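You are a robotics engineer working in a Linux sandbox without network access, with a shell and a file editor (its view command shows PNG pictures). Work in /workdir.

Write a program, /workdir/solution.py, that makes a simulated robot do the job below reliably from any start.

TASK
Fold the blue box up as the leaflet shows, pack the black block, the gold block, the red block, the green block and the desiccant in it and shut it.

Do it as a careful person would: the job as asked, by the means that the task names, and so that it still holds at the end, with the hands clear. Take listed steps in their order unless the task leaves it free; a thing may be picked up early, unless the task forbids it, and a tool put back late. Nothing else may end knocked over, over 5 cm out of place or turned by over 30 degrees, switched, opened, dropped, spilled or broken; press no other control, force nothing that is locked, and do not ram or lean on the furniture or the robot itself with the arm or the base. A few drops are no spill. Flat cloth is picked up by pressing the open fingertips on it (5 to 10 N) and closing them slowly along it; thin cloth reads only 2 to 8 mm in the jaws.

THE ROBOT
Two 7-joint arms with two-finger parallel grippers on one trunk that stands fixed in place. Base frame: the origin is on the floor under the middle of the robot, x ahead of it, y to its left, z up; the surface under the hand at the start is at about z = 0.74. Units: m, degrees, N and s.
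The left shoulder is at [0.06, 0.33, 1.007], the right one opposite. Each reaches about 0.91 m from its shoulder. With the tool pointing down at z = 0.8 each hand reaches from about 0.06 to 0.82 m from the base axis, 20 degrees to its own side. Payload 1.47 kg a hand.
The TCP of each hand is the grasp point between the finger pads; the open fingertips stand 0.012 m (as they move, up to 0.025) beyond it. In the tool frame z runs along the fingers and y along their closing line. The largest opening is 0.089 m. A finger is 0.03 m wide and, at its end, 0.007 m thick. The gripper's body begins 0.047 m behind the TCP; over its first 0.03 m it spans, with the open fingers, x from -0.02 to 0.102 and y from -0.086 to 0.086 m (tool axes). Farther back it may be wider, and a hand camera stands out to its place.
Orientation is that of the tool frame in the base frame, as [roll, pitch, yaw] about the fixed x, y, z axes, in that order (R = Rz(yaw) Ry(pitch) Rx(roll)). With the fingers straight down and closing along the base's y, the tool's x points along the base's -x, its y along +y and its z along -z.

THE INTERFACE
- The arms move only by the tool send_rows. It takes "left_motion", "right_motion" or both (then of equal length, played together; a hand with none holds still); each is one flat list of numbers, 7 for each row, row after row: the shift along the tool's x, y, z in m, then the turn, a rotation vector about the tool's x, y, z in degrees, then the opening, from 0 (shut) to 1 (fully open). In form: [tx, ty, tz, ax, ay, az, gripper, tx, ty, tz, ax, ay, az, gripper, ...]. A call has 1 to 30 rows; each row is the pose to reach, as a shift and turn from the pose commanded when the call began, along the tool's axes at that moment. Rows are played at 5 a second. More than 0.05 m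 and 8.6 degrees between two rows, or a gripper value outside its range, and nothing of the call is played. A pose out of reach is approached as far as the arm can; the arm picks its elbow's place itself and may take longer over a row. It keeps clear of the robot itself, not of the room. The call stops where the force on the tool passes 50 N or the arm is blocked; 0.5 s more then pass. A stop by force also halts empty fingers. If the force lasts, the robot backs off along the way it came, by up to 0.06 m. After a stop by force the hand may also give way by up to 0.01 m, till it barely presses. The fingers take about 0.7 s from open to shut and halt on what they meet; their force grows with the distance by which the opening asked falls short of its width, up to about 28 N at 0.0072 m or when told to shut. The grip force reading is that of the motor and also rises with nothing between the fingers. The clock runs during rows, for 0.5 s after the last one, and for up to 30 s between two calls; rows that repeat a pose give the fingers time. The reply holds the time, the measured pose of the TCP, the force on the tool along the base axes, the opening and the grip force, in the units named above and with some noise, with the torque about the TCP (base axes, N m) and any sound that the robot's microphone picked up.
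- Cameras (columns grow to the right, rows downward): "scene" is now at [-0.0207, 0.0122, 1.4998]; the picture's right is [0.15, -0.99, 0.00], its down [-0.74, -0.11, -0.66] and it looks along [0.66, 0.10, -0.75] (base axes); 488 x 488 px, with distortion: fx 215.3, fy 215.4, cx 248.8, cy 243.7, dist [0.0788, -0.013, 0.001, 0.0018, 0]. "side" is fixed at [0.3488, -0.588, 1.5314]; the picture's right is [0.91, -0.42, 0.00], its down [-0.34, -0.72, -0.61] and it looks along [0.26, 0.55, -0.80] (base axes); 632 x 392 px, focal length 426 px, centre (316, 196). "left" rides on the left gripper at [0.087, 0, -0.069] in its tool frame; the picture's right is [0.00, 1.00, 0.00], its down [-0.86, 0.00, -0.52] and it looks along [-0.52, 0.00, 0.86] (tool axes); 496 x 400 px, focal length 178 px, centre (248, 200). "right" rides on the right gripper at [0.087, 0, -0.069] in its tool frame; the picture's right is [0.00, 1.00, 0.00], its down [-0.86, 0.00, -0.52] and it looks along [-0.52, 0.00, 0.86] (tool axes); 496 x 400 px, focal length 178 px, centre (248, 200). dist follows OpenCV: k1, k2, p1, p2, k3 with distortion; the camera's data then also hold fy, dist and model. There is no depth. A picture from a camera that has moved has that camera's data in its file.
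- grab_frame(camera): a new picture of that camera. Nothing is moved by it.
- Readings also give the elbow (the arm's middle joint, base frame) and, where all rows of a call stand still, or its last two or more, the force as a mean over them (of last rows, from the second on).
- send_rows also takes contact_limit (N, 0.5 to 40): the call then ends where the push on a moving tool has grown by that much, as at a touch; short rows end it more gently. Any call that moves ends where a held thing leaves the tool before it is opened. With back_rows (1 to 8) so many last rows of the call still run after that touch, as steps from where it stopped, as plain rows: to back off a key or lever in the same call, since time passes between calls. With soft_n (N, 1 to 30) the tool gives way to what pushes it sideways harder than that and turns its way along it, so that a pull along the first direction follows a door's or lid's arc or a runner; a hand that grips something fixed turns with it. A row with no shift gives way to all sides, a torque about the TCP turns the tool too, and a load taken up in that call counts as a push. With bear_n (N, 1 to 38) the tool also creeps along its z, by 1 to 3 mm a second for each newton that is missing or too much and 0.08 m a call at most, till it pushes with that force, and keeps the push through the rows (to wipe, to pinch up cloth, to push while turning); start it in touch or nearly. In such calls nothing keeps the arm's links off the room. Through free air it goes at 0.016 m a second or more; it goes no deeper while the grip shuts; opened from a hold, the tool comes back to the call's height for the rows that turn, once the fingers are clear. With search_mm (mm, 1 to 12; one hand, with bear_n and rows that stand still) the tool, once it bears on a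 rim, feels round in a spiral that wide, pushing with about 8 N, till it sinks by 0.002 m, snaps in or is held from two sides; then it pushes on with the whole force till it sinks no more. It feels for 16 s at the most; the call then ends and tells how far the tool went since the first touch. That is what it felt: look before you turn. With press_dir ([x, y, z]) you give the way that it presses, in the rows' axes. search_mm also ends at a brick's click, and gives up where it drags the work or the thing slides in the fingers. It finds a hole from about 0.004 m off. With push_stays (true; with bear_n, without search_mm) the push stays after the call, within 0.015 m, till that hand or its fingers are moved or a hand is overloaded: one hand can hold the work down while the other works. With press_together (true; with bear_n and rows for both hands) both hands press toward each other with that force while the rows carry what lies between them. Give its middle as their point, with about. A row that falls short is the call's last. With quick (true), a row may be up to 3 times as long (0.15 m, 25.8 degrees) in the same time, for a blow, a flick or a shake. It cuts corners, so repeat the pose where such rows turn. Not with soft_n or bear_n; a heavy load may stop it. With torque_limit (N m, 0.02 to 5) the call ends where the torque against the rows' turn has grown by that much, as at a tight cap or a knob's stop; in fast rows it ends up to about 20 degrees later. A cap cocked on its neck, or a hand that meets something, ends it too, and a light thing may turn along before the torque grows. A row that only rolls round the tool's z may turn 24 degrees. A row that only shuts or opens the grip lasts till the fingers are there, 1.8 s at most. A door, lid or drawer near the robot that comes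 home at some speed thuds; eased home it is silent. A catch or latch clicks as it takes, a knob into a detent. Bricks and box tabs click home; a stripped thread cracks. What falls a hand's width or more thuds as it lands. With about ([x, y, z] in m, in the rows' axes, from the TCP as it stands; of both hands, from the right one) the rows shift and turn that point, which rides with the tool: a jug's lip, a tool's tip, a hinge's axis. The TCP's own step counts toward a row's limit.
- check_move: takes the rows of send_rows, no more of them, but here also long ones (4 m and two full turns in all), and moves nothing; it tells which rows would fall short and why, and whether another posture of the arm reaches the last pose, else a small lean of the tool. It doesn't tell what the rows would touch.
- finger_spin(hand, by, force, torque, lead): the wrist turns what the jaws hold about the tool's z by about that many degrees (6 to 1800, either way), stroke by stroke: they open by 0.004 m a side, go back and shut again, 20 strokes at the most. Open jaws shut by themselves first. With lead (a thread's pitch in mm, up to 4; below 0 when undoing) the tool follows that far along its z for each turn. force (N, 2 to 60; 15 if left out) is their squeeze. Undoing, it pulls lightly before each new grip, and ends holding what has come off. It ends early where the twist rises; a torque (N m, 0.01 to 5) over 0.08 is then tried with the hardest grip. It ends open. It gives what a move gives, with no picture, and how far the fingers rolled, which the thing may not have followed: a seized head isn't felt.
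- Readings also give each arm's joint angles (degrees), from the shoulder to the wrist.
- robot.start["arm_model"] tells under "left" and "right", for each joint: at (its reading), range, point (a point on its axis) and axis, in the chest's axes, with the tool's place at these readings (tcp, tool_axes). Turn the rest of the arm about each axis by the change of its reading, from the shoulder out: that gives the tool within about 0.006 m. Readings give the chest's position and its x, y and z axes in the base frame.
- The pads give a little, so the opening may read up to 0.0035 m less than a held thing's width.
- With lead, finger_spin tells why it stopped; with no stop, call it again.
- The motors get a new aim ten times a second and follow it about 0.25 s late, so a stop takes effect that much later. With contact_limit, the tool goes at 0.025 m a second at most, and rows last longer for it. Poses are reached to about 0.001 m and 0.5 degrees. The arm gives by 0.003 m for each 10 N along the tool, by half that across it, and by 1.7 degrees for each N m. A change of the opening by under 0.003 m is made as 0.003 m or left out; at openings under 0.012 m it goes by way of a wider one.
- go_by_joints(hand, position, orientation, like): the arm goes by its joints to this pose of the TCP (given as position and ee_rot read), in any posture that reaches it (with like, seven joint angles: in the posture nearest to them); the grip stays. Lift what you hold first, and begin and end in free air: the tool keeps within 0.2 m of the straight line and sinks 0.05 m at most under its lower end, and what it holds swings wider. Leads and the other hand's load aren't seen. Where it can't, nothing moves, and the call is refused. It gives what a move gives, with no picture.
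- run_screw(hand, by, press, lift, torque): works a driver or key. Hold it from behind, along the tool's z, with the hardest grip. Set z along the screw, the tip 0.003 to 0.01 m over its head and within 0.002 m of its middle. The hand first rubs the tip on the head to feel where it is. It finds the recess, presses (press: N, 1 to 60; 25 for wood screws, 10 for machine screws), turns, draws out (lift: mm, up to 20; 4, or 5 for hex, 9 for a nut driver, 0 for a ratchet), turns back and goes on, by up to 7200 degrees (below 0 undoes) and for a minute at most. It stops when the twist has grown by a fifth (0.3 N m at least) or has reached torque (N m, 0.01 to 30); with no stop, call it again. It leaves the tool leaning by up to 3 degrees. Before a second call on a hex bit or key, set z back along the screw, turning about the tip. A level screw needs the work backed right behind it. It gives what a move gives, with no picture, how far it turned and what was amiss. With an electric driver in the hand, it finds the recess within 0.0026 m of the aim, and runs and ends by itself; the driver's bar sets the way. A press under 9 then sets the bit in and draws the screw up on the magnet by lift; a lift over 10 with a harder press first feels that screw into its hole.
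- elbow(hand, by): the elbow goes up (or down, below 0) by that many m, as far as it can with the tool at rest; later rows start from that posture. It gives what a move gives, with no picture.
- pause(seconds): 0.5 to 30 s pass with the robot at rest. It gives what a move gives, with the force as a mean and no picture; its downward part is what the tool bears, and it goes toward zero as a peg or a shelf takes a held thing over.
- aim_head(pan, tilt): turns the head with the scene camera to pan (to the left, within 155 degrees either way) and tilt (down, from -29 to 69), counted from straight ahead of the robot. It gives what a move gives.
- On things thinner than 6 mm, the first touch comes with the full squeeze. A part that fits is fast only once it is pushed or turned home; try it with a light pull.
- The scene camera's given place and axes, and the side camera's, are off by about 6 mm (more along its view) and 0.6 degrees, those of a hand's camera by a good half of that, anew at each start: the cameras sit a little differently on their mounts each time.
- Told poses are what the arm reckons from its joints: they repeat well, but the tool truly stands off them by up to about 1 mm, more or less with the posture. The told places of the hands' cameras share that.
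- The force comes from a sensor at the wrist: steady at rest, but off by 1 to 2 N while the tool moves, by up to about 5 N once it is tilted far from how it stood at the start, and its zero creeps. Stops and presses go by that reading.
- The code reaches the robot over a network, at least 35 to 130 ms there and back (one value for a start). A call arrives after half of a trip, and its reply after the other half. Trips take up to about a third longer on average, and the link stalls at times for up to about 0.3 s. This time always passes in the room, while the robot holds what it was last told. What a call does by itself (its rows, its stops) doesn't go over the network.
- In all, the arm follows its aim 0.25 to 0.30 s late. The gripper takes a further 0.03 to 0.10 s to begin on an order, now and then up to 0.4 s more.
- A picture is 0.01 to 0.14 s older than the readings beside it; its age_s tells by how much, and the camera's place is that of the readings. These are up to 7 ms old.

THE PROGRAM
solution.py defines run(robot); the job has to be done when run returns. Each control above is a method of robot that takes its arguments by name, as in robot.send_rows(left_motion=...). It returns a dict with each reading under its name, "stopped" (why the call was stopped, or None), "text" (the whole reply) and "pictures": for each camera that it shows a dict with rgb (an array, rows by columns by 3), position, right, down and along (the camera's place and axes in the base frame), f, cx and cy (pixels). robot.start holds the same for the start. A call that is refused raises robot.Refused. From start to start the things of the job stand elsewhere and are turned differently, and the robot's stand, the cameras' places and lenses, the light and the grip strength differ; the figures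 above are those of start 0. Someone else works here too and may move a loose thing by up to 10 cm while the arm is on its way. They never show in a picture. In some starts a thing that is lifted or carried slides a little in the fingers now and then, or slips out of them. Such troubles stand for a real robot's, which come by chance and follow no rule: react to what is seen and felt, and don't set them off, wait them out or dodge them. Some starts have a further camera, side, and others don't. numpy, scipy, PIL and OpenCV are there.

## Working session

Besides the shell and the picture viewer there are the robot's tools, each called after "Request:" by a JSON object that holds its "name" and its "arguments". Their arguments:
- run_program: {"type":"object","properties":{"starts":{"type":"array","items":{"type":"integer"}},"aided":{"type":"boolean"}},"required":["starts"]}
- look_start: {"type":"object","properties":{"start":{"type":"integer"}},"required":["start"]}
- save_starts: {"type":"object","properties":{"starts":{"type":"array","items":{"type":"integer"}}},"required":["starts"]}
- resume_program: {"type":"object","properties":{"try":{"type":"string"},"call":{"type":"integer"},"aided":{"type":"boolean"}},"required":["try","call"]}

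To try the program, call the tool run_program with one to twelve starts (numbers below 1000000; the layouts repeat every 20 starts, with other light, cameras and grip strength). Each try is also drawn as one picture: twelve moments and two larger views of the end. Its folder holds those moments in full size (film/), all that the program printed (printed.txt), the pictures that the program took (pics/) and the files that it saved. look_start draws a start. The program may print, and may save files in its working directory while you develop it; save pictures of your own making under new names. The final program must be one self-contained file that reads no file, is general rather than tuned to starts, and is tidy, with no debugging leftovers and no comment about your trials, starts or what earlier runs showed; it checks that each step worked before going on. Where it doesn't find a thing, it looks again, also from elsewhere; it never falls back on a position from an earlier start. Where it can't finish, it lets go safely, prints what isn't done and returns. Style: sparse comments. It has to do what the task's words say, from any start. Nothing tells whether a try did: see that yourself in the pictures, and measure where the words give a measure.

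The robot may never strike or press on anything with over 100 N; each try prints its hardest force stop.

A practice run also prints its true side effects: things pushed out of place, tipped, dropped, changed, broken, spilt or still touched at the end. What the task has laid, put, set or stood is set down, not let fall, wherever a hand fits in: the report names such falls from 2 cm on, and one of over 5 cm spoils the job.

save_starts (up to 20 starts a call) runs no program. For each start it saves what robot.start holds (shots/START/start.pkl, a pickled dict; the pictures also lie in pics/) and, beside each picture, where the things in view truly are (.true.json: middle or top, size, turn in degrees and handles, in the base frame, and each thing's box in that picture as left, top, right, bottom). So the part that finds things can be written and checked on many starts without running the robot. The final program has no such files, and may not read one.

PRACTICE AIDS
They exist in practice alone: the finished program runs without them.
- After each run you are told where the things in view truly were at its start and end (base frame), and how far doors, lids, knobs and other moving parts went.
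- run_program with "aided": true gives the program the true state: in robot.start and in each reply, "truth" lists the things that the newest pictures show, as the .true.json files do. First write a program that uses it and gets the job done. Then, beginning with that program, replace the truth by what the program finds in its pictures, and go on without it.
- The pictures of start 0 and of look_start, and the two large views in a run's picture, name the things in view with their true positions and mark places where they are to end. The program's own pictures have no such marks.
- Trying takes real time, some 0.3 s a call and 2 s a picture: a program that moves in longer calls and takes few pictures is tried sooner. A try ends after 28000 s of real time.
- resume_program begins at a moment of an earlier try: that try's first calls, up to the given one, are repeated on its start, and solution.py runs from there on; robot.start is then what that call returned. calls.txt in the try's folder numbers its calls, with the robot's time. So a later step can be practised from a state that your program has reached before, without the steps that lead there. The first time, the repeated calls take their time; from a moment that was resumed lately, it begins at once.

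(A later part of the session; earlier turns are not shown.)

```bash
cd /workdir && cat fold.py
```

```text
# ---------------------------------------------------------------- making room

def side_poses(s, worker):
    """The worker's and the holder's axes for folding a side, and where the holder presses."""
    k = OWN[worker]
    return tool(-90 * k, 8, 90 - 90 * s), tool(90 + 90 * s, 30, -k * (90 + 10 * s)), (-30 * s, -20 * k)


def side_worker(job, s, frame=None):
    reach = {h: job.stretch(h, (X * s * 116, side_poses(s, h)[0], 0.5), frame) for h in HANDS}
    return max(HANDS, key=lambda h: reach[h] + 10 * (h == 'left') * s), max(reach.values())


BORDER = np.vstack([p.rim[p.cut][::2] for n, p in PANELS.items() if 'near' not in n or 'wing' in n])
FINGERS = np.array([(u, v, 0) for u, v in ((162, -20), (162, 20), (152, 115), (152, -110), (145, -225),
                                           (-20, 222), (20, 222), (-20, -385), (20, -385))])


def room(job, pose, points):
    """The least free distance round points of the box if it lay at a pose (x, y, yaw)."""
    points = points @ turn(Z, pose[2]).T + vec(*pose[:2], 0)
    clear = [np.linalg.norm((points - place)[:, :2], axis=1) - 28 for place, _ in job.items.values()]
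    return np.min([job.bench.room(points)] + clear)


def better_place(job):
    """A pose in which the blank lies on the bench, within reach and clear of other things; None if it does now."""
    now = vec(job.box['x'], job.box['y'], job.box['yaw'])

    def cost(pose):
        frame = vec(*pose[:2], job.box['z']), turn(Z, pose[2])
        reach = [side_worker(job, 1, frame)[1], wing_hands(job, frame)[1]]
        reach += [job.stretch(h, (vec(135, OWN[h] * 120, 12), tool(0), 0), frame) for h in HANDS]
        reach += [job.stretch(h, (vec(-20, -OWN[h] * 20, 5), tool(0), 0), frame) for h in HANDS]
        over = job.bench.edge + 14 - (BORDER @ frame[1].T)[:, 0].min() - pose[0]
        return (max(12 - room(job, pose, BORDER), 0) + max(8 - room(job, pose, FINGERS), 0) + 0.3 * max(over, 0)
                + 0.5 * max(35 - min(reach), 0) + 0.25 * abs(pose[2]) + 0.02 * np.hypot(*(pose - now)[:2]))

    goal = min((vec(job.bench.edge + x, now[1] + y, yaw) for x in range(110, 211, 10) for y in range(-100, 101, 10) for yaw in (-5, 0, 5)), key=cost)
    job.note('room', fm(now), '%.1f' % cost(now), fm(goal), '%.1f' % cost(goal), 'edge', job.bench.edge)  #D
    return goal if cost(goal) < cost(now) - 4 else None


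def make_room(job):
    """Draws the blank to a better place by its near side."""
    now, goal = vec(job.box['x'], job.box['y'], job.box['yaw']), better_place(job)
    if goal is None:
        return
    track = lambda via: np.r_[np.linspace(now, via, 5)[1:], np.linspace(via, goal, 5)[1:]]
    via = max((now + (goal - now) * (a, b, c) - X * back for a in (0, 1) for b in (0, 1) for c in (0, 1) for back in (0, 20)),
              key=lambda p: min([15] + [room(job, q, BORDER) for q in track(p)]) - 0.02 * (np.linalg.norm(p - now) + np.linalg.norm(goal - p)))
    wall = vec(-82.5, -30, 20)
    h = 'left' if min(now[1], goal[1]) > 60 else 'right'
    grip = wall, tool(-90 * OWN[h]), 0.6
    job.travel(130, (h,), **{h: grip, OTHER[h]: (vec(0, OWN[OTHER[h]] * 300 - 30, 170), tool(0), 0)})
    job.confirm()
    job.lower(h, grip)
    job.go(**{h: (None, None, 0.)}, rest=2)
    if job.width(h) < 1:
        raise Mishap("the side isn't in the fingers")
    moves = [(job.inside(vec(*pose[:2], job.box['z'] + 0.5)), turn(Z, pose[2] - job.box['yaw'])) for pose in track(via)]
    job.go(**{h: [(t + Q @ wall, Q @ grip[1]) for t, Q in moves]}, step=12, twist=3, rest=1)
    job.note('  slid', hands=[h])  #D
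    job.go(**{h: [(None, None, 0.3), (job.way(h)[0] + Z * 70,)]})
    job.adopt({**job.box, **dict(zip(('x', 'y', 'yaw'), goal))})


# ---------------------------------------------------------------- folding the tray

class Flap:
    """A panel beyond a crease, worked by the pad of one hand's outer finger."""

    def __init__(self, job, h, hinge, out, length, R):
        self.job, self.h, self.hinge, self.out, self.length, self.R = job, h, np.array(hinge, float), out, length, R
        self.floor = self.depth = 0.

    def at(self, r, z, g=0.5, lean=0., side=1):
        R = turn(np.cross(Z, self.out), lean) @ self.R
        return pad(self.hinge + self.out * r + Z * z, R, g, self.out * side)

    def go(self, way, **args):
        self.job.go(**{self.h: way}, **args)

    def where(self, measured=True):
        tip, R, g = self.job.way(self.h, measured)
        p = 2 * tip - pad(tip, R, g, self.out)[0] - self.hinge
        return vec(p @ self.out, p[2])

    def force(self):
        f = self.job.force(self.h)
        return vec(f @ self.out, f[2])

    def feel_floor(self):
        r = self.length + 7
        self.go(self.at(r, 70))
        self.job.lower(self.h, self.at(r, 6))
        self.job.tare(self.h)
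        for z in (0.5, -1, -2.5, -4):
            self.go(self.at(r, z), step=3, rest=1)
            if self.force()[1] > 1.5:
                self.floor = z + self.force()[1] / 3
                break
        self.job.note('  floor %.1f' % self.floor, fm(self.force()))  #D

    def lift(self, rest, push, to, follow=0.3):
        """Pushes against the panel's edge and carries it up by friction; gives the angle reached."""
        L = self.length
        r, z = L * cos(rest), self.floor + (1.5 if rest else -0.5)
        self.depth = max(0., L * sin(rest) - 2)
        self.go([self.at(L + 7, self.where()[1]), self.at(L + 7, z + 1), self.at(r + 2, z)], step=8)
        self.go(self.at(r - 0.85 * push, z), step=3)
        out = [fm(self.where()), fm(self.force())]  #D
        if not rest:
            self.hinge += self.out * np.clip(self.where()[0] - L, -4, 4)
        best, up = 0., vec(0, self.depth - self.floor)
        for _ in range(12):
            angle, aim = bearing(self.where() + up), self.where(False) + up
            along = vec(cos(angle), sin(angle))
            out.append('%.0f:%.0f' % (angle, self.force() @ along))  #D
            if np.linalg.norm(self.force()) < 1:
                break
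            best = angle
            if angle > to - 2:
                break
            goal = push * (np.interp(angle, (25, 50), (1, 0.55)) if rest else 1)
            aim = aim - along * np.clip(0.7 * (goal - self.force() @ along), -3, 3)
            rise = min(10., 1500 / L, to + 1 - angle) * vec(1, 2, 3) / 3
            self.go([self.at(*turn(Z, a)[:2, :2] @ aim - up, 0.5, -follow * max(0, angle + a - 15)) for a in rise], step=8)
        self.job.note('  lift', *out)  #D
        return best

    def erect(self, push, rest=0., first=26, to=52):
        """Stands the panel up from its resting angle."""
        L = self.length
        self.feel_floor()
        most = self.lift(0, push, first) if rest < 6 else 9 + 2 * min(rest, 40)
        for _ in range(3):
            self.job.wait(1)
            reached = self.lift(max(3., 0.5 * (most - 9)), push, to)
            most = max(most, reached)
            if reached > to - 2:
                break
        else:
            raise Mishap("a panel didn't come up")
        self.go([self.at(L * cos(a) + 1.5 * sin(a) - np.interp(a, (55, 85), (5, 2)), L * sin(a) - self.depth - 3,
                         np.interp(a, (55, 75), (0.5, 0.35)), np.interp(a, (55, 85), (-10, -4))) for a in range(58, 89, 6)], step=6)

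    def poke(self, a):
        r = self.length - 9
        return self.at(r * cos(a) + 1.5 * sin(a), 1.5 + r * sin(a) - 1.5 * cos(a), 0.35, np.interp(a, (95, 150), (-4, 5)))

    def overfold(self, over, force=0.):
        """Folds the standing panel far over, so that it springs back to about square."""
        self.go([self.poke(a) for a in np.linspace(95, over, 8)], step=8, rest=1)
        for _ in range(6):
            more = force - np.linalg.norm(self.force())
            if more < 0.7:
                break
            self.job.shift(self.h, -(self.out * 0.4 + Z) * min(5, more), rest=1)
        self.job.note('  over', hands=[self.h], names=['far side', 'near side', 'flap'])  #D
        self.job.wait(4)
        self.go([self.poke(a) for a in np.linspace(over, 75, 6)], step=12, rest=1)
        self.job.shift(self.h, Z * 70)


def fold_side(job, s):
    name, worker = SIDE[s] + ' side', side_worker(job, s)[0]
    R, holding, spot = side_poses(s, worker)
    flap = Flap(job, worker, X * s * 81.5, X * s, 48, R)
    job.station(OTHER[worker], spot, holding, 30, worker, flap.at(55, 0), X * s * 3)
    if job.box[name] < 50:
        flap.erect(14, job.box[name])
    else:
        job.lower(worker, flap.poke(job.box[name] - 25))
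        job.tare(worker)
    flap.overfold(148, 14)
    job.release(OTHER[worker])
    job.box.update({name: 88., SIDE[s] + ' front ear': -18., SIDE[s] + ' back ear': -18.})


def fold_ears(job, end):
    worker = 'left' if end > 0 else 'right'
    job.station(OTHER[worker], (-10, -30 * end), tool(0, 25, -90 * end), 15, worker, (vec(-110, 150 * end, 0), tool(0), 0.))
    for s in (-1, 1):
        name = f'{SIDE[s]} {END[end]} ear'
        if ear_is_in(job, name):
            continue
        side, over = job.box[SIDE[s] + ' side'], 144 if end > 0 else 164
        hinge, inward = vec(s * 81.5, 84.5 if end > 0 else -83.5, 1.5), vec(-s * sin(side - 2), 0, cos(side - 2))

        def at(a):
            R = tool(0, np.interp(a, (45, 100), (0, 10)), 90 + 90 * s)
            along, normal = Y * end * cos(a) + inward * sin(a), Y * end * sin(a) - inward * cos(a)
            reach = 15 * abs(normal @ R[:, 0]) + 6.7 * abs(normal @ R[:, 1]) + max(0., 20 * normal @ R[:, 2])
            return np.linalg.solve([along, normal, Z], [38 + along @ hinge, 1.5 + reach + normal @ hinge, 12]), R, 0.

        start = job.box[name] - 26
        job.go(**{worker: (at(start)[0] + Z * 60, *at(start)[1:])})
        job.lower(worker, at(start))
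        job.go(**{worker: [at(a) for a in np.linspace(start + 14, over, 14)]}, step=14, rest=15)
        job.note('  over', hands=[worker], names=[name])  #D
        job.go(**{worker: [at(a) for a in np.linspace(over, over / 2, 6)]}, step=14)
        job.shift(worker, Z * 60)
        job.box[name] = 0.58 * over
    job.release(OTHER[worker])


def ear_is_in(job, name):
    return job.box[name] > (74 if 'front' in name else 87)


FRONT = ('front wall', 'wall top', 'inner wall')


def fold_front(job):
    """Stands the front wall up and rolls it over the ears till its tabs click into the base."""
    job.station('right', (-10, -30), tool(0, 25, -90), 28, 'left', (vec(0, 175, 0), tool(0, 8, 90), 0.5), Y * 3)
    if job.box['front wall'] < 25:
        raise_front(job)
    roll_front(job)
    job.release('right')
    job.box.update(zip(FRONT, (89.5, 93.5, 85.5)))
    job.box.update({n: 90. for n in PANELS if 'side' in n or 'front ear' in n})


def raise_front(job):
    flap = Flap(job, 'left', Y * 136, Y, 54.5, tool(0, 8, 90))
    flap.erect(9, sum(job.box[n] for n in FRONT), 44)
    flap.R = tool(0)
    flap.go([flap.at(1.5, 36, 0.3), flap.at(1.5, 30, 0.3), flap.at(1.5, 30, 0)], step=8, rest=2)
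    job.note('  grip', hands=['left'], names=FRONT)  #D
    if job.width('left') < 1:
        raise Mishap("the front wall isn't in the fingers")
    flap.hinge -= Y * 49.5
    carry = lambda a: flap.at(49.5 * cos(a) + 1.5, 24 + 49.5 * sin(a), 0)
    flap.go([carry(a) for a in range(15, 91, 5)], step=6, rest=10)
    job.note('  up', hands=['left'], names=FRONT)  #D
    flap.go([carry(a) for a in (80, 70, 60)], step=8)
    job.shift('left', 0, 0.7)
    job.shift('left', vec(0, 10, 50))
    job.box.update(zip(FRONT, (47., 30., 2.)))


def roll_front(job):
    flap = Flap(job, 'left', (0, 0, 0), Y, 0, tool(0))
    flap.go([flap.at(162, 120, 0, 25), flap.at(162, 65, 0, 25)], rest=1)
    job.tare('left')

    def roll(a):
        wall = np.interp(a, (120, 165, 185), (72, 82, 89))
        top = vec(86.5 + 49.5 * cos(wall), 1.5 + 49.5 * sin(wall))
        bend = wall + np.interp(a, (120, 165, 225), (45, 70, 85))
        r, z = top + 7 * vec(cos(bend), sin(bend)) + 37 * vec(cos(a), sin(a)) + 1.5 * vec(sin(a), -cos(a))
        lean = np.interp(a, (180, 225), (25, 0))
        face = 88.5 + 45 * cos(wall) + np.interp(a, (135, 165), (8, 0))
        return flap.at(r, z, np.interp(a, (120, 150), (0, 1)) * (face - r) / cos(lean) / STROKE, lean, -1)

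    flap.go([flap.at(136, 72, 0, 25), flap.at(112, 85, 0, 25), roll(105), roll(120)], step=8)
    for a in range(135, 226, 15):
        flap.go([roll(a - 10), roll(a - 5), roll(a)], step=6)
        if a in (165, 195, 225): job.note('  roll%d' % a, hands=['left'], names=FRONT)  #D
        if job.force('left')[2] > 25:
            raise Mishap("the front wall doesn't roll over")
    flap.go(flap.at(50, 7, 38.5 / STROKE, 0, -1), step=5, rest=1)
    flap.go([flap.at(88 if w else 83.3, 7, w / STROKE) for w in (28, 20, 14, 0)], step=3, rest=3)
    job.note('  pinch', hands=['left'], names=FRONT)  #D
    flap.go((vec(0, 83, 8), None, 0.4), rest=2)
    flap.go([(vec(0, 83, 70), tool(0), 0.4), (vec(0, 80, 60), tool(0), 0.)], rest=1)
    job.tare('left')
    for z in range(50, 34, -4):
        flap.go((vec(0, 80, z),), rest=1)
        if job.force('left')[2] > 22:
            break
    job.note('  seat', hands=['left'], names=FRONT)  #D
    job.shift('left', Z * 40)
```

```bash
cd /workdir && cat lid2.py pack2.py
```

```text
# ---------------------------------------------------------------- the lid

LID = ('back wall', 'lid', 'flap')


def lid_axes(a):
    """Along a lid that is turned by a, and out of its inner face."""
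    return vec(0, -cos(a), sin(a)), vec(0, sin(a), cos(a))


def lid_point(wall, a, along, inward=0.):
    d, n = lid_axes(a)
    return vec(0, -86.5, 1.5) + 49 * lid_axes(wall)[0] + along * d + inward * n


def lid_angles(box):
    return box['back wall'], box['back wall'] + box['lid']


def hold_tray(job, start):
    job.station('left', (-10, 0), tool(0, 25, 90), 25, 'right', start, -Y * 2)


def raise_back(job):
    """Lifts the end of the lid, pinches it and carries it over till the back wall stands."""
    flap = Flap(job, 'right', Y * -86.5, -Y, 253.5, tool(0, 8, -90))
    hold_tray(job, flap.at(270, 0))
    for _ in range(3):
        wall, a = lid_angles(job.box)
        end = lid_point(wall, a, 163) + 41.5 * lid_axes(a + job.box['flap'])[0]
        if end[2] > 24:
            break
        flap.feel_floor()
        flap.lift(bearing(vec(253, end[2])) * (end[2] > 6), 6, 32)
        job.wait(2)
        flap.go([flap.at(285 * cos(b), 285 * sin(b)) for b in (30, 22)], rest=1)
        job.box.update({'back wall': 8., 'lid': 3.})
        job.locate(*LID)
    else:
        raise Mishap("the lid's end doesn't come up")
    low = max(3., bearing(vec(-86.5 - end[1], end[2])) - 9)
    flap.go([flap.at(282, max(50, end[2] + 20)), flap.at(282, end[2] + 10, 1, 27), flap.at(278 * cos(low), 278 * sin(low) - 3, 1, 27)], step=20)
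    flap.go([flap.at(239 * cos(b), 239 * sin(b), 1, np.interp(b, (5, 25), (27, 32))) for b in np.linspace(low, 48, 10)], step=15)
    hold = lambda b, g=0., r=238.: (vec(0, -86.5, 1.5) + lid_axes(b)[0] * r, tool(0, 90 - b, -90), g)
    flap.go(hold(52, 0, 235), rest=2, step=10)
    job.note('  grip', hands=['right'], names=LID)  #D
    if job.width('right') < 1:
        raise Mishap("the lid isn't in the fingers")
    flap.go([hold(b) for b in range(56, 105, 4)], step=18, rest=20)
    job.note('  up', hands=['right'], names=LID)  #D
    flap.go([hold(b) for b in range(98, 49, -6)], step=25)
    flap.go(hold(50, 0.7), rest=1)
    flap.go(hold(50, 0.7, 300))
    job.release('left')
    job.box.update(zip(LID, (42., 6., 0.)))


def bend_wing(job, s):
    """Pinches a wing of the raised lid and rolls it up."""
    def at(t, along=118., g=0.):
        wall, a = lid_angles(job.box)
        d, n = lid_axes(a)
        return lid_point(wall, a, along) + X * s * 77.5 + 31 * (X * s * cos(t) + n * sin(t)), turn(d, s * t) @ tool(0, 90 - a, -90), g

    name = SIDE[s] + ' wing'
    rest = job.box[name]
    hold_tray(job, at(rest, 240, 0.8))
    job.go(right=[at(rest, 240, 0.8), at(rest, 170, 0.8)], rest=1)
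    job.lower('right', at(rest, 118, 0.8))
    job.go(right=at(rest), rest=2)
    job.note('  grip', hands=['right'], names=LID + (name,))  #D
    if job.width('right') < 1:
        raise Mishap("the wing isn't in the fingers")
    job.go(right=[at(t) for t in np.linspace(rest, 80, 9)[1:]], twist=5, rest=18)
    job.note('  up', hands=['right'], names=LID + (name,))  #D
    job.go(right=[at(t) for t in (70, 60, 50, 40)], twist=5)
    job.go(right=at(40, 118, 0.4), rest=2)
    job.go(right=at(40, 240, 0.4))
    job.release('left')
    job.box[name] = 40.


def bend_flap(job):
    """Pinches the flap, lays the lid down under it and folds the flap over."""
    def at(k, r=27., g=0.):
        wall, a = (1 - k) * vec(*lid_angles(job.box))
        b = a + (1 - k) * job.box['flap'] + 90 * k
        return lid_point(wall, a, 163) + lid_axes(b)[0] * r, tool(0, 90 - b, -90), g

    hold_tray(job, at(0, 100, 0.9))
    job.go(right=at(0, 100, 0.9), rest=1)
    job.lower('right', at(0, 26, 0.9))
    job.go(right=at(0, 26), rest=2)
    job.note('  grip', hands=['right'], names=LID)  #D
    if job.width('right') < 1:
        raise Mishap("the flap isn't in the fingers")
    job.go(right=[at(k) for k in np.linspace(0, 1, 13)[1:]], step=12, twist=5)
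    Flap(job, 'right', Y * -298.5, -Y, 36, tool(0, 8, -90)).overfold(min(172, 156 + 0.2 * job.box['flap']))
    job.release('left')
    job.box.update(zip(LID, (8., 7., 90.)))


def wing_pose(s, h):
    return turn(X, -OWN[h] * (22 if s > 0 else 15)) @ tool(90 - 90 * s, 13, 90 - 90 * s)


def wing_hands(job, frame=None):
    """Which hand takes which wing, and how much reach is left then."""
    def reach(hands):
        return min(job.stretch(h, (vec(s * u, v, z), wing_pose(s, h), 0), frame)
                   for s, h in hands.items() for u, v, z in ((132, -225, 44), (115, 25, 65)))

    hands = max(({1: h, -1: OTHER[h]} for h in HANDS), key=lambda hands: reach(hands) + 25 * (hands[1] == 'right'))
    return hands, reach(hands)


def carry_lid(job):
    """Squeezes the wings in from both sides and carries the lid over by them, into the tray."""
    hands = wing_hands(job)[0]

    def at(s, a, t, clear=0.):
        R, (wall0, a0) = wing_pose(s, hands[s]), lid_angles(job.box)
        wall = np.interp(a, (min(a0, 99), 100), (wall0, 91))
        u = 79 + np.interp(t, (0, 40, 60, 78, 100), (41, 31.4, 20.5, 8.5, -4.5)) + np.interp(t, (60, 90), (-3, 0)) + clear
        point = lid_point(wall, a, np.interp(a, (15, 100, 158), (98, 102, 110)), 41 * sin(min(t, 80)) - 13)
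        return point + X * s * u + 15 * R[:, 0], R, 0.

    def both(points, **args):
        job.go(**{h: [at(s, *p) for p in points] for s, h in hands.items()}, **args)

    job.travel(job.top(), HANDS, **{h: at(s, lid_angles(job.box)[1], 30, 10) for s, h in hands.items()})
    job.confirm()
    a0 = lid_angles(job.box)[1]
    both([(a0, 30, 10)], step=20)
    both([(a0, t) for t in range(40, 101, 10)], step=6, rest=1)
    names = LID + ('far wing', 'near wing')  #D
    job.note('  squeeze', hands=HANDS, names=names)  #D
    for b in (70, 110, 135, 156):
        if b > a0:
            both([(a, 100) for a in np.linspace(a0, b, 9)[1:]], step=12)
            a0 = b
            job.note('  a%d' % b, hands=HANDS, names=names)  #D
    both([(a0, 100, 25)], step=8)
    job.go(**{h: (job.way(h)[0] + Z * 90,) for h in HANDS})
    job.box.update({'back wall': 91., 'lid': 62., 'far wing': 88., 'near wing': 88.})


def tuck_lid(job):
    """Presses the lid down with one hand while the other tucks the flap in behind the front wall."""
    pressing, tucking = tool(0, 22, -90), tool(0, 40, 90)
    press = lambda a: (lid_point(90, a, 118, -1.5) + Z * 2.5, pressing, 0.)

    def tuck(a, f):
        hinge, (d, n) = lid_point(90, a, 163), lid_axes(a + f)
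        r = min(30., (hinge[2] - 63.5) / -d[2])
        return hinge + r * d - 1.5 * n + vec(0, 5.1, -4.3), tucking, 0.

    a0 = min(lid_angles(job.box)[1], 158)
    job.travel(job.top(), HANDS, right=press(a0 - 8), left=(vec(0, 125, 0), tucking, 0.))
    job.confirm()
    job.lower('right', press(a0 - 6))
    job.tare('right')
    job.go(right=press(158), left=[(vec(0, 120, 85),), tuck(158, 60)], step=12, rest=1)
    job.tare('left')
    names = LID + ('far wing', 'near wing')  #D
    for a, f in ((158, 85), (160, 103), (164, 104), (168, 102), (172, 95)):
        job.go(right=press(a), left=tuck(a, f), step=5, rest=1)
        job.note('  a%d' % a, hands=HANDS, names=names)  #D
        if job.force('right')[2] > 9:
            raise Mishap("the lid doesn't go in")
    job.shift('left', vec(0, 25, 15))
    for a in (176, 179, 180.5, 182):
        job.go(right=press(a), step=4, rest=1)
        job.note('  a%d' % a, hands=['right'], names=names)  #D
        if job.force('right')[2] > 6:
            break
    job.wait(4)
    job.shift('right', Z * 60)
    job.box.update(zip(LID, (90., 90., 90.)))


# ---------------------------------------------------------------- packing

SLOTS = dict(zip(ITEMS, ((44, 31), (44, -38), (-3, 31), (-3, -38), (-48, -3.5))))


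def gap(points, solids):
    """Least distance from points to boxes (middle, axes, half sizes); below zero inside."""
    least = np.inf
    for middle, axes, half in solids:
        d = np.abs((points - middle) @ axes) - half
        least = min(least, (np.linalg.norm(np.maximum(d, 0), axis=1) + np.minimum(d.max(1), 0)).min())
    return least


def item_pose(job, name):
    place, yaw = job.items[name]
    return job.inside(place), yaw - job.box['yaw']


def obstacles(job, but):
    """The box's panels and the other things, as boxes in the box's frame."""
    solids = []
    for name, (R, t) in frames({**job.box, 'x': 0, 'y': 0, 'z': 0, 'yaw': 0}).items():
        low, high = PANELS[name].corners.min(0) - Z * 1.5, PANELS[name].corners.max(0) + Z * 1.5
        solids.append((t + R @ (low + high) / 2, R, (high - low) / 2))
    for name in set(job.items) - {but}:
        (place, yaw), (width, height) = item_pose(job, name), SIZES[name]
        shapes = [(a, 17.5, 9) for a in (0, 45, 90, 135)] if name == 'desiccant' else [(yaw, width / 2, width / 2)]
        solids += [(place + Z * height / 2, turn(Z, a), vec(x, y, height / 2)) for a, x, y in shapes]
    return solids[1:]


class Carry:
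    """One way to take a thing to its slot: the hand, the camera's azimuth, the lean and the spare opening."""

    def __init__(self, job, name, h, cam, lean, spare):
        self.job, self.name, self.h, self.cam, self.lean, self.spare = job, name, h, cam, lean, spare
        self.width, self.height = SIZES[name]

    def at(self, foot, cam, up=0.):
        point = foot + Z * (self.height / 2 - 1 + 4 * sin(self.lean) + up) + 10 * sin(self.lean) * vec(cos(cam), sin(cam), 0)
        return point, tool(cam, self.lean, cam + 180)

    def start(self):
        foot, yaw = item_pose(self.job, self.name)
        return foot, self.cam + wrap(yaw - self.cam, 90) * (self.name != 'desiccant')

    def grasp(self, up=0.):
        return self.at(*self.start(), up) + ((self.width + self.spare) / STROKE,)

    def entry(self, up=0.):
        return self.at(vec(*SLOTS[self.name], 3) - X * (3 if self.name == 'desiccant' else 7), 0, up)

    def path(self):
        """Low over the bench, and no higher than it must over the wall."""
        foot, cam = self.start()
        if max(abs(foot[:2])) < 135 or foot[0] < 140:
            up = 60 if foot[1] > -90 else 110
            return [self.at(foot, cam, up - foot[2]), self.entry(up - 3), self.entry(57)]
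        gate = vec(150, np.clip(foot[1], -40, 60), 0)
        via = vec(max(foot[0], 165), gate[1] - 20, 0) if foot[1] < -70 else (foot + gate) / 2
        return [self.at(foot, cam, 44), self.at(via, cam / 2, 44), self.at(gate, 0, 44), self.at(gate - X * 25, 0, 60), self.entry(57)]

    def clearance(self, ways, spare, solids):
        points = hand_points(self.width + spare)
        points = np.vstack([points @ R.T + p for p, R, *_ in ways])
        x, y, z = (points @ self.job.axes.T + self.job.origin * (1, 1, 0)).T
        behind = (np.interp(y, self.job.bench.ys, self.job.bench.wall) + 0.36 * z - x)[z > 40].min()
        return min(gap(points[points[:, 2] < 130], solids), 4 + behind / 3, 8)

    def holds(self):
        return abs(self.job.width(self.h) + 1 - self.width) < 9

    def set_down(self, foot, cam):
        """Lowers the thing till what is under it bears it, and lets go."""
        job, h = self.job, self.h
        for up in (1, -1, -3, -5, -8, -11):
            job.go(**{h: self.at(foot, cam, up)}, step=4, rest=1, carrying=True)
            if job.force(h)[2] > 3:
                break
        job.note('  down', up, hands=[h])  #D
        job.go(**{h: (None, None, (job.width(h) + 10) / STROKE)}, rest=2)
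        job.shift(h, Z * 65)


def plan_carry(job, name):
    solids, yaw, plans = obstacles(job, name), item_pose(job, name)[1], []
    cams = np.arange(-120, 121, 20) if name == 'desiccant' else wrap(yaw + np.arange(4) * 90)
    for cam in cams[abs(cams) < 126]:
        for lean in range(-5, 41, 5):
            carry = Carry(job, name, None, cam, lean, 0)
            path = carry.path() + [carry.entry(25), carry.entry(), carry.grasp()[:2]]
            room = min(carry.clearance(path[1:-1], 8, solids), 6)
            reach = {h: min(job.stretch(h, (*w, 0.5)) for w in path) for h in HANDS}
            h = max(HANDS, key=reach.get)
            for spare in (26, 18, 12):
                clear = carry.clearance([carry.grasp(up) for up in (0, 20, 45)], spare, solids)
                score = (min(room, clear + spare / 4 - 3, clear + 1, reach[h] / 2)
                         + 0.1 * (clear + room + spare / 3 + min(reach[h], 60) / 6 - abs(cam) / 30 - abs(lean - 15) / 5))
                plans.append((score, Carry(job, name, h, cam, lean, spare)))
                plans[-1][1].why = score, cam, lean, spare, room, clear, reach[h]  #D
    return max(plans, key=lambda p: p[0])[1]


def look_for(job, name):
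    """Looks over the bench from more and more places till a thing is found."""
    views = []
    for u, v in ((40, 20), (140, 0), (120, 200), (120, -200), (-80, 0)):
        job.travel(job.top(), **{h: (vec(u, v + OWN[h] * 140, 190), tool(0, 15, 180), 1.) for h in HANDS})
        views += job.look()
        job.spot(views[-2:], [name], (0, 39))
        if name in job.items:
            return
    raise Failed(f'the {name} is not in sight')


def sight(job, name, views):
    """Measures a thing from close by; True if it is about where it was thought to be."""
    place, yaw = job.items[name]
    found = max((fit_item(views, name, place, yaw + a) for a in (0, 25, -25)), key=lambda f: f[2])
    job.note_item(name, *found)  #D
    if found[2] < 0.6:
        job.spot(views, [name], (0, 39))
        return False
    job.items[name] = found[:2]
    return np.linalg.norm(found[0] - place) < 6 and (name == 'desiccant' or abs(wrap(found[1] - yaw, 90)) < 8)


def is_packed(job, name):
    if name not in job.items:
        return False
    foot, yaw = item_pose(job, name)
    return np.abs(foot - (*SLOTS[name], 0)).max() < 9 and (name == 'desiccant' or abs(wrap(yaw, 90)) < 15)


def take(job, name):
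    """Finds a thing afresh and grips it."""
    for _ in range(6):
        if name not in job.items:
            look_for(job, name)
        carry = plan_carry(job, name)
        h, side = carry.h, -OWN[carry.h]
        job.note('  plan', h, fm(carry.why))  #D
        aside = vec(0, side * max(250, side * carry.start()[0][1] + 310), 170), tool(0), 1.
        job.travel(job.top(), (h,), **{h: carry.grasp(), OTHER[h]: aside})
        for up in (75, 30):
            job.go(**{h: carry.grasp(up)}, rest=1)
            if not sight(job, name, job.look(h)):
                break
        else:
            break
    else:
        raise Mishap(f"the {name} doesn't show clearly")
    job.go(**{h: carry.grasp(28)}, rest=1)
    job.tare(h)
    job.go(**{h: carry.grasp()}, step=5, contact_limit=8)
    job.go(**{h: (None, None, 0.)}, rest=2)
    job.note('  grip', hands=[h])  #D
    if not carry.holds():
        raise Mishap(f"the {name} isn't in the fingers")
    return carry


def pack(job, name):
    carry = take(job, name)
    h, (foot, cam), path = carry.h, carry.start(), carry.path()
    slot = vec(*SLOTS[name], 3)
    try:
        job.go(**{h: path}, step=20, carrying=True, rest=2)
        job.note('  carried', hands=[h])  #D
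        job.tare(h)
        job.go(**{h: carry.entry(7)}, step=5, carrying=True, contact_limit=10)
        job.go(**{h: carry.at(slot, 0, 4)}, step=4, carrying=True)
        carry.set_down(slot, 0)
        job.items[name] = job.origin + job.axes @ slot, job.box['yaw']
    except Mishap:
        job.wait()
        if not carry.holds():
            job.items.pop(name)
            raise
        job.go(**{h: [(vec(*job.way(h)[0][:2], path[-1][0][2]),)] + path[-2::-1]}, step=20, carrying=True, rest=2)
        job.tare(h)
        job.lower(h, carry.at(foot, cam, 5), carrying=True)
        carry.set_down(foot, cam)
        raise
    job.go(**{h: (job.way(h)[0] + vec(0, 0, 15), None, 1.)}, rest=1)
    views = job.look(h)
    for other in ITEMS:
        if is_packed(job, other):
            sight(job, other, views)
```

```bash
cd /workdir && cat main.py dev.py mk.sh sm.py t4.py t5.py t6.py t_common.py rd.py
```

```text
# ---------------------------------------------------------------- the job

def back_off(job):
    """Lets go and draws both hands back along their fingers."""
    for h in HANDS:
        job.aim[h] = job.measured(h)
    held = [h for h in HANDS if job.width(h) > max(1, job.grip[h] * STROKE + 1)]
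    for ways in ({h: (None, None, min(1., job.width(h) / STROKE + 0.15)) for h in held},
                 {h: (job.way(h)[0] - job.way(h)[1][:, 2] * 60,) for h in HANDS}):
        with suppress(Mishap):
            job.go(**ways, step=15, rest=1, slack=100) if ways else None


def until(job, what, creases, done, step, *args, tries=4):
    """Repeats a step till a look at the box shows that it has worked."""
    for _ in range(tries):
        job.note('STEP', what)  #D
        try:
            step(job, *args)
        except Mishap as mishap:
            print(f'{what}: {mishap}')
            back_off(job)
        job.review(*creases)
        if done():
            return
    raise Failed(what)


def fold_tray(job):
    for s in (-1, 1):
        if s > 0:
            until(job, 'making room', [], lambda: better_place(job) is None, make_room)
        name = SIDE[s] + ' side'
        until(job, 'folding the ' + name, [name, SIDE[s] + ' front ear', SIDE[s] + ' back ear'], lambda: job.box[name] > 80, fold_side, s)
    for end in (1, -1):
        ears = [f'{SIDE[s]} {END[end]} ear' for s in SIDE]
        until(job, f'folding the {END[end]} ears', ears, lambda: all(ear_is_in(job, n) for n in ears), fold_ears, end)
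    until(job, 'rolling the front wall', FRONT, lambda: job.box['front wall'] > 83, fold_front)


def fold_lid(job):
    until(job, 'raising the back wall', LID, lambda: lid_angles(job.box)[1] > 30, raise_back)
    for s in (1, -1):
        name = SIDE[s] + ' wing'
        until(job, 'bending the ' + name, ['back wall', 'lid', name], lambda: job.box[name] > 28, bend_wing, s)
    until(job, 'bending the flap', LID, lambda: job.box['flap'] > 75, bend_flap)


def fill(job):
    for name in ITEMS * 2:
        if not is_packed(job, name):
            until(job, 'packing the ' + name, [], lambda: is_packed(job, name), pack, name, tries=6)


def shut(job):
    until(job, 'turning the lid over', LID[:2], lambda: lid_angles(job.box)[1] > 140, carry_lid)
    until(job, 'shutting the lid', LID[:2], lambda: lid_angles(job.box)[1] > 176, tuck_lid)


def run(robot):
    job = Job(robot)
    job = Dev(robot)  #D
    try:
        job.survey()
        fold_tray(job)
        fold_lid(job)
        fill(job)
        shut(job)
        print('The box is folded, packed and shut.')
    except (Failed, Mishap) as failure:
        back_off(job)
        print('Not done:', failure)

import pickle, time
_t0 = time.time()
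_log = open('log.txt', 'w'); _rec = open('rec.pkl', 'wb')
def print(*a): _log.write(' '.join(str(x) for x in a)+'\n'); _log.flush()
def fm(a): return '['+' '.join('%.0f' % x if abs(x) >= 20 else '%.1f' % x for x in a)+']'
def short(n): return ''.join(w[0] for w in n.split()).upper() if ' ' in n else n

class Dev(Job):
    def __init__(s, robot):
        s.T = {}; super().__init__(robot); s.keep(robot.start)
    def keep(s, o):
        for t in o.get('truth') or []:
            s.T[t['name'].replace('blue box ', '').replace('left', 'far').replace('right', 'near').replace('lid wing', 'wing').replace('lid flap', 'flap')] = dict(t, t=s.last['time'])
    def call(s, name, **args):
        try: o = super().call(name, **args)
        except Mishap as e: print('   REFUSED', name, e); raise
        s.keep(o); s.calls = getattr(s, 'calls', 0) + 1
        pickle.dump({k: v for k, v in o.items() if k not in ('pictures', 'truth') or name == 'grab_frame' and k != 'truth'} | {'call': name, 'box': s.box, 'fix': s.fix, 'wood': s.wood, 'T': {k: v for k, v in s.T.items() if s.last['time'] - v['t'] < 1}, 'time': s.last['time'], 'w': [s.width(h) for h in HANDS]}, _rec); _rec.flush()
        odd = [l[:200] for l in o['text'].split('\n') if not l.startswith(('time', 'left_', 'right_', 'chest', 'head', 'left joints', 'right joints', 'stops so far')) and 'as much as was asked' not in l]
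        if odd and name not in ('grab_frame', 'go_by_joints'): print('   !!', s.last['time'], odd)
    def fresh(s): return {k: v for k, v in s.T.items() if s.last['time'] - v['t'] < 0.9}
    def note(s, tag, *more, hands=(), names=()):
        T = s.fresh()
        if tag == 'STEP': more += ('call', s.calls, 'real %.0f cpu %.0f' % (time.time() - _t0, time.process_time()))
        print('%5.1f' % s.last['time'], tag, *more, *['%s%s F%s w%.0f' % (h[0], fm(s.tip(h)), fm(s.force(h)), s.width(h)) for h in hands],
              *['%s=%.0f' % (short(n), T[n]['now']) for n in names if n in T])
    def note_box(s, box, share):
        T = s.fresh(); b = T.get('blue box')
        e = fm([box['x'] - 1000 * b['centre'][0], box['y'] - 1000 * b['centre'][1], wrap(box['yaw'] - b['yaw'] + 180)]) if b else ''
        bad = ['%s=%.0f/%s' % (short(n), box[n], '%.0f' % T[n]['now'] if n in T else '') for n in PANELS if n != 'base' and (abs(box[n] - s.shown.get(n, 0)) > 3 or n in T and abs(box[n] - T[n]['now']) > 3.5)]
        s.shown = dict(box)
        print('%5.1f' % s.last['time'], ' box', fm([box['x'], box['y'], box['yaw']]), '%.2f' % share, e, *bad)
    shown = {}
    def note_item(s, name, place, yaw, share):
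        t = s.T.get(name)
        print('   ', name[:5], '%.2f' % share, *([] if place is None else [fm(place[:2]), fm([*(place[:2] - 1000 * vec(*t['centre'][:2])), wrap(yaw - t['yaw'], 90) * (name != 'desiccant')]) if t else '']))
    def unwind(s, h):
        q = s.last[h + '_joint angles']; super().unwind(h); s.note('unwind', h, fm(q[:3]), fm(s.last[h + '_joint angles']))
#!/bin/bash
cd /workdir; touch lid2.py pack2.py; cat core.py eyes.py things.py job.py dev.py fold.py lid2.py pack2.py main.py ${1:-} > solution.py; python3 -m py_compile solution.py && echo built
import sys,glob,re
pat=sys.argv[2] if len(sys.argv)>2 else None
for d in sorted(glob.glob('runs/%s*'%sys.argv[1])):
    L=open(d+'/log.txt').read().split('\n'); print('==',d)
    steps=[l for l in L if 'STEP' in l]; seen=set()
    for l in L:
        m=re.search(r'STEP (.*) call',l)
        if m:
            if m.group(1) in seen: print('  AGAIN',l)
            seen.add(m.group(1)); continue
        if pat and re.search(pat,l): print(l[:190]); continue
        if '!!' in l and not re.search('held thing left|click',l): print(l[:210])
        elif l and not re.match(r' *\d|  ',l) or 'REFUSED' in l: print(l[:190])
        elif ' box ' in l:
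            m=re.search(r'\] (\d\.\d\d) (?:\[(\S+) (\S+) (\S+)\])?',l)
            if float(m.group(1))<0.62 or m.group(2) and max(abs(float(m.group(2))),abs(float(m.group(3))))>3: print(l[:150])
    print('  last:',steps[-1] if steps else '')
    p=open(d+'/printed.txt').read().strip()
    if p: print(p[-600:])
from t_common import *
ims=[]
def crop(v,n,k=2,r=100,cls=True):
    t=v.T[n]; p=vec(*t['centre'])*1000-Z*SIZES[n][1]/2
    K=colours(v)[n]; c=np.int32(v.project(p+Z*25)); x0,y0=np.clip(c[0]-r,0,496-2*r),np.clip(c[1]-r,0,400-2*r)
    a=draw(v,None,k,[(n,p,t['yaw'])])[y0*k:(y0+2*r)*k,x0*k:(x0+2*r)*k]
    return [a,cv2.resize(cv2.cvtColor((K[y0:y0+2*r,x0:x0+2*r]*255).astype('u1'),cv2.COLOR_GRAY2BGR),None,fx=k,fy=k)]
if __name__=='__main__':
    G=grabs('058_start2',724,857)
    print([v.t for v in G][-6:])
    ims+=crop(G[0],'green block')+crop(G[0],'gold block')
    d=[v for v in G if v.t>848]
    ims+=crop(d[0],'desiccant')+crop(d[1],'desiccant')
    ims+=crop(grabs('058_start11',625,630)[0],'gold block')+crop(grabs('058_start13',714,720)[0],'gold block')
    sheet(ims,4)
from t_common import *
for d in sys.argv[1:]:
    vs=grabs(d)[6:]; out=[]
    i=0
    while i<len(vs)-1:
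        if vs[i].t!=vs[i+1].t: i+=1; continue
        pair=vs[i:i+2]; i+=2
        box=dict(pair[1].after); T={**pair[0].fresh,**pair[1].fresh}
        if 'blue box' not in T: continue
        loose={**dict(x=10,y=10,yaw=3),**{n:3 for n in PANELS if box[n]!=0}}
        b=fit(pair,box,dict(x=10,y=10,yaw=3),reaches=(12,6,3))[0]
        b,share=fit(pair,b,loose,reaches=(6,3,2)); t=T['blue box']
        bad=['%s=%.0f/%.0f'%(''.join(w[0] for w in n.split()),b[n],T[n]['now']) for n in PANELS if n in T and abs(b[n]-T[n]['now'])>3.5]
        out.append('%.0f %.2f %s %s'%(pair[0].t,share,fm([b['x']-1000*t['centre'][0],b['y']-1000*t['centre'][1],wrap(b['yaw']-t['yaw']+180)]),' '.join(bad)))
    print(d,' | '.join(out))
from t_common import *
for d in sys.argv[1:]:
    vs=grabs(d); T=vs[5].T
    def err(n,f,T): return '%s %.2f %s'%(n[:3],f[2],'' if f[0] is None else fm([*(f[0][:2]-1000*vec(*T[n]['centre'][:2])),wrap(f[1]-T[n]['yaw'],90)*(n!='desiccant')]))
    print(d,*[err(n,find_item(vs[:6],n,[740],vec(vs[5].after['x'],vs[5].after['y'],740)),T) for n in ITEMS])
    for v in vs[6:]:
        if v.before['flap']>70:
            out=[]
            for n in ITEMS:
                if n in v.fresh:
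                    p=1000*vec(*v.T[n]['centre'])-Z*SIZES[n][1]/2
                    if np.linalg.norm(p-v.told[0])<230: out.append(err(n,fit_item([v],n,p+vec(3,-2,0),v.T[n]['yaw']+5),v.T))
            if out: print('  ',v.t,*out)
import json,glob,pickle,time,sys
exec(open('core.py').read()+open('eyes.py').read()+open('things.py').read())
from rd import load
FLAT={**{n:0. for n in PANELS},'x':480.,'y':0.,'z':740.,'yaw':0.}
def fm(a): return '['+' '.join('%.0f' % x if abs(x) >= 20 else '%.1f' % x for x in a)+']'
def grabs(d,a=0,b=1e9):
    R=load(d); out=[]; T={}; A=Arms.__new__(Arms)
    for i,r in enumerate(R):
        T={**T,**r['T']}
        if r['call']!='grab_frame': A.last=r
        if r['call']=='grab_frame' and a<=r['time']<=b:
            n=list(r['pictures'])[0]
            v=View(n,r['pictures'][n],r['w'][HANDS.index(n)] if n in HANDS else 0,R[-1]['fix'].get(n,np.zeros(6)),R[-1]['wood'].get(n))
            v.before=r['box']; v.after=next((q['box'] for q in R[i:] if q['call']!='grab_frame'),r['box']); v.T=T; v.t=r['time']; v.raw=r['pictures'][n]['rgb']
            for h in set(HANDS)-{n}:
                for body in A.bodies(h): v.hide(body)
            v.fresh=r['T']; out.append(v)
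    return out
def draw(v,state=None,k=2,items=()):
    im=cv2.resize((v.raw*(0.6+0.4*v.free[...,None]))[...,::-1].astype('u1'),None,fx=k,fy=k,interpolation=cv2.INTER_CUBIC)
    dot=lambda p,c: cv2.circle(im,tuple(np.int32((p+.5)*k*8-4)),10,c,-1,cv2.LINE_AA,3)
    if state:
        i,f,at,normal=outline(v,state)
        off,fall=v.find_edges(v.tone,at,normal,2)
        for p,o,fl,n in zip(at,off,fall,normal): dot(p,(0,255,0) if fl>16 and abs(o)<1 else (0,255,255) if fl>16 else (0,0,255))
    for n,place,yaw in items:
        R=turn(Z,yaw); pts=rim(n,(v.pose()[0]-place)@R)[0]
        for p in v.project(pts@R.T+place): dot(p,(255,0,255))
    cv2.putText(im,'%s %.0f'%(v.name,v.t),(5,20),0,0.6,(0,0,255),2)
    return im
def sheet(ims,cols,out='v/a.png'):
    while len(ims)%cols: ims.append(ims[0]*0)
    cv2.imwrite(out,np.vstack([np.hstack(ims[r:r+cols]) for r in range(0,len(ims),cols)]))
import pickle,sys,glob,numpy as np
def load(d):
    d=sorted(glob.glob('runs/%s*'%d))[-1]
    f=open(d+'/rec.pkl','rb'); out=[]
    while True:
        try: out.append(pickle.load(f))
        except EOFError: return out
if __name__=='__main__':
    R=load(sys.argv[1]); a,b=float(sys.argv[2]),float(sys.argv[3]); hs=sys.argv[4:] or ['left','right']
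    for i,r in enumerate(R):
        if a<=r['time']<=b:
            if r['call']=='grab_frame': print(i+1,'grab',list(r['pictures'])); continue
            print(i+1,r['time'],r['call'],*['%s p%s r%s F%s M%s w%.1f'%(h[0],np.round(1000*np.array(r[h+'_position'])),np.round(r[h+'_ee_rot']),r[h+'_ft_force'],r[h+'_moment'],1000*r[h+'_width']) for h in hs], r['stopped'] or '')
```

```bash
cd /workdir && ls runs | tail -8 && time python3 t6.py 058_start2 058_start11 2>&1 | cut -c1-260; nproc; free -g
```

```text
057_start5
057_start6
058_start1
058_start11
058_start13
058_start2
058_start5
058_start9
058_start2 bla 0.80 [-2.4 -0.5 0.2] gol 0.99 [-0.3 2.1 0.7] red 1.00 [0.5 2.0 0.0] gre 0.96 [1.1 1.2 0.4] des 0.88 [1.0 1.9 -0.0]
   589.8 bla 1.00 [0.3 1.1 -0.4] gol 1.00 [0.3 0.2 -0.1]
   591.3 bla 1.00 [0.5 1.5 0.4] gol 1.00 [0.8 1.3 -0.6]
   616.5 bla 1.00 [0.9 1.2 0.1] red 1.00 [-0.3 1.0 0.4] gre 0.92 [0.4 1.6 0.2]
   628.1 gol 0.86 [1.1 0.7 1.0] red 0.97 [2.5 0.4 -0.4]
   629.5 gol 0.94 [0.9 1.2 1.8] red 1.00 [2.6 0.7 -0.7]
   652.4 bla 0.71 [1.6 0.6 0.7] gol 0.69 [-2.5 0.8 0.8] gre 1.00 [2.7 0.7 0.7]
   663.6 red 1.00 [2.2 0.6 0.3]
   665.0 red 1.00 [1.7 1.1 -0.2]
   688.8 bla 1.00 [1.5 1.5 -0.0] gol 0.64 [3.0 -0.7 1.5] red 0.97 [1.8 1.7 1.5]
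   701.5 gre 1.00 [0.2 0.2 0.7]
   703.0 bla 0.42 [-0.1 -0.1 -0.1] gol 0.00 [3.0 -2.0 5.0] gre 1.00 [0.1 0.2 0.7]
   727.1 bla 1.00 [0.5 0.7 0.4] gol 0.58 [0.0 2.4 1.1] red 0.72 [0.5 1.7 1.2] gre 0.50 [2.0 1.5 1.1]
   740.2 bla 1.00 [0.9 0.5 0.9] gol 0.64 [0.4 1.6 -0.5] red 0.69 [0.3 1.8 1.9] gre 0.56 [2.1 1.2 0.6]
   744.8 bla 1.00 [0.7 1.1 0.3] gol 0.67 [0.3 2.1 -0.5] red 0.75 [0.3 1.8 2.0] gre 0.53 [1.7 1.5 1.6]
   758.4 bla 1.00 [0.6 1.1 0.4] gol 0.61 [0.3 2.2 0.2] red 0.72 [0.3 1.7 1.5] gre 0.53 [1.9 1.5 1.6]
   768.0 bla 1.00 [0.8 0.6 0.3] gol 0.64 [0.2 1.6 0.1] red 0.72 [0.5 1.6 1.0] gre 0.53 [2.0 1.5 1.6]
   772.6 bla 1.00 [0.9 1.0 0.4] gol 0.64 [0.7 1.7 -0.6] red 0.72 [0.5 1.7 1.4] gre 0.53 [2.0 1.6 1.5]
   786.6 bla 1.00 [0.8 1.3 0.7] gol 0.61 [0.3 2.0 -0.2] red 0.72 [0.5 1.6 0.7] gre 0.53 [1.7 1.6 1.6]
   802.1 bla 1.00 [1.0 1.0 0.0] gol 0.64 [0.6 1.6 -0.5] red 0.72 [0.8 1.4 1.4] gre 0.53 [2.1 1.3 1.6]
   806.9 bla 1.00 [1.0 1.1 0.3] gol 0.64 [0.5 1.9 -0.6] red 0.72 [0.6 1.7 1.6] gre 0.53 [2.2 1.5 1.5]
   811.5 bla 1.00 [0.7 1.3 0.2] gol 0.67 [0.1 2.0 -0.2] red 0.72 [0.3 1.8 1.9] gre 0.56 [1.6 1.5 1.8]
   816.2 bla 1.00 [0.7 1.1 0.5] gol 0.64 [0.5 1.7 -0.7] red 0.75 [0.2 1.7 1.1] gre 0.53 [1.7 1.6 1.5]
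   829.8 bla 1.00 [0.9 1.4 0.1] gol 0.67 [0.2 2.2 0.3] red 0.72 [0.8 1.7 1.7] gre 0.56 [2.0 1.6 1.6]
   839.1 bla 1.00 [1.0 1.0 0.3] gol 0.61 [0.3 1.5 -1.6] red 0.72 [0.6 1.5 1.0] gre 0.53 [2.1 1.1 1.3]
   851.6 des 1.00 [1.2 0.5 -0.0]
   853.0 des 0.00 [3.0 -2.0 0.0]
   878.3 des 1.00 [1.5 0.6 -0.0]
   879.8 des 0.00 [3.0 -2.0 0.0]
   896.3 des 1.00 [1.6 0.7 -0.0]
   897.9 des 0.00 [3.0 -2.0 0.0]
   914.5 des 1.00 [1.4 0.4 -0.0]
   915.9 des 0.54 [1.6 0.7 0.0]
   929.5 des 1.00 [1.4 0.7 -0.0]
   930.9 des 0.00 [3.0 -2.0 0.0]
   958.8 des 1.00 [1.3 0.5 -0.0]
   960.2 des 0.00 [3.0 -2.0 0.0]
   975.5 des 1.00 [1.5 0.4 -0.0]
   976.9 des 0.00 [3.0 -2.0 0.0]
   990.7 des 1.00 [1.5 0.5 -0.0]
   992.1 des 0.00 [3.0 -2.0 0.0]
   1011.1 des 1.00 [1.4 0.7 -0.0]
   1012.5 des 0.00 [3.0 -2.0 0.0]
   1032.5 des 1.00 [1.5 0.6 -0.0]
   1034.0 des 0.00 [3.0 -2.0 0.0]
   1049.1 des 1.00 [1.6 0.7 -0.0]
   1050.5 des 0.00 [3.0 -2.0 0.0]
   1065.5 des 1.00 [1.7 0.5 -0.0]
   1066.9 des 0.00 [3.0 -2.0 0.0]
   1080.5 des 1.00 [1.5 0.6 -0.0]
   1081.9 des 0.62 [1.6 0.9 -0.0]
   1105.4 bla 0.96 [1.5 1.8 -0.1] gol 0.64 [3.9 -0.1 2.6] red 0.83 [1.2 1.6 -0.6] gre 0.89 [2.7 1.0 0.1] des 0.88 [1.4 1.3 -0.0]
058_start11 bla 0.62 [-0.1 -2.9 2.3] gol 0.85 [-0.2 -1.2 -0.3] red 0.96 [-0.8 -2.2 -1.2] gre 1.00 [-0.2 -0.7 -0.1] des 0.93 [-1.3 -0.7 -0.0]
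   568.9 bla 1.00 [2.1 -0.1 0.2]
   570.1 bla 1.00 [2.7 0.1 0.3] gol 1.00 [1.4 0.3 -0.6]
   590.6 bla 1.00 [1.6 0.1 0.4]
   605.4 gol 0.83 [-3.0 0.2 0.7]
   606.6 gol 0.97 [-1.7 -0.1 0.9] gre 0.83 [-1.9 0.4 -1.0]
   629.8 bla 0.71 [-0.8 -0.8 1.7] gol 0.61 [-5.0 -0.6 0.8]
   643.5 red 1.00 [-0.7 0.2 -0.7]
   644.8 red 1.00 [-0.4 0.4 -0.7] des 0.00 [3.0 -2.0 0.0]
   669.0 bla 1.00 [-1.1 -0.5 0.0] gol 0.58 [0.0 -2.3 0.5] red 0.58 [-1.2 -0.4 0.2]
   682.9 gre 1.00 [-0.1 0.4 -0.5] des 1.00 [-0.1 -0.2 0.0]
   684.2 gre 1.00 [0.1 0.4 -0.3] des 1.00 [-0.1 -0.1 0.0]
   708.2 bla 0.96 [-0.8 -1.1 0.5] gol 0.58 [-2.1 0.6 -0.2] red 0.69 [-1.7 0.1 -0.4] gre 0.61 [-1.2 -0.1 0.4] des 0.00 [3.0 -2.0 0.0]
   720.9 des 1.00 [-0.4 0.7 -0.0]
   722.1 des 0.62 [-0.4 0.5 -0.0]
   742.6 bla 1.00 [-0.8 -0.8 0.7] gol 0.94 [0.2 -2.5 0.1] red 0.86 [0.2 -0.5 0.6] gre 1.00 [-0.8 -1.1 0.1] des 1.00 [-0.3 -0.7 -0.0]
   755.0 bla 0.54 [-0.7 0.0 0.6] gol 0.64 [-2.8 0.3 -3.5]
   759.3 bla 0.96 [-1.0 -0.2 0.2] gol 0.53 [-3.0 1.2 -1.3] gre 0.56 [-1.7 0.7 -0.6]
   764.5 bla 0.00 [3.0 -2.0 5.0] gol 0.58 [-1.7 0.9 -0.2] gre 0.80 [-2.6 1.0 -2.5]
   769.4 bla 0.83 [-0.8 -0.2 1.1] gol 0.56 [-2.7 0.8 -1.5] gre 0.56 [-1.2 0.6 -0.1]
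   774.0 bla 1.00 [-0.5 -0.8 0.5] gol 0.53 [-3.0 0.9 -0.9] gre 0.53 [-1.3 0.1 1.3]
   778.5 bla 0.54 [-1.0 -0.3 0.5] gol 0.75 [-3.4 0.2 -4.6] gre 0.56 [-1.1 0.7 -1.6]
   779.8 bla 0.54 [-0.6 0.3 0.2] gol 0.57 [-1.9 0.8 -0.7] red 0.00 [3.0 -2.0 5.0] gre 0.46 [-1.2 0.9 -1.0] des 0.00 [3.0 -2.0 0.0]
   800.9 bla 0.71 [-0.9 -0.7 1.4] gol 0.64 [-3.1 1.1 -3.7] gre 0.67 [-1.4 0.7 -0.7]
2
               total        used        free      shared  buff/cache   available
Mem:               3           0           3           0           0           3
Swap:              0           0           0
real	0m11.377s
user	0m9.332s
sys	0m2.170s
```

```bash
cd /workdir && python3 t4.py
```

```text
[833.4, 839.1, 844.5, 844.5, 851.6, 853.0]
```

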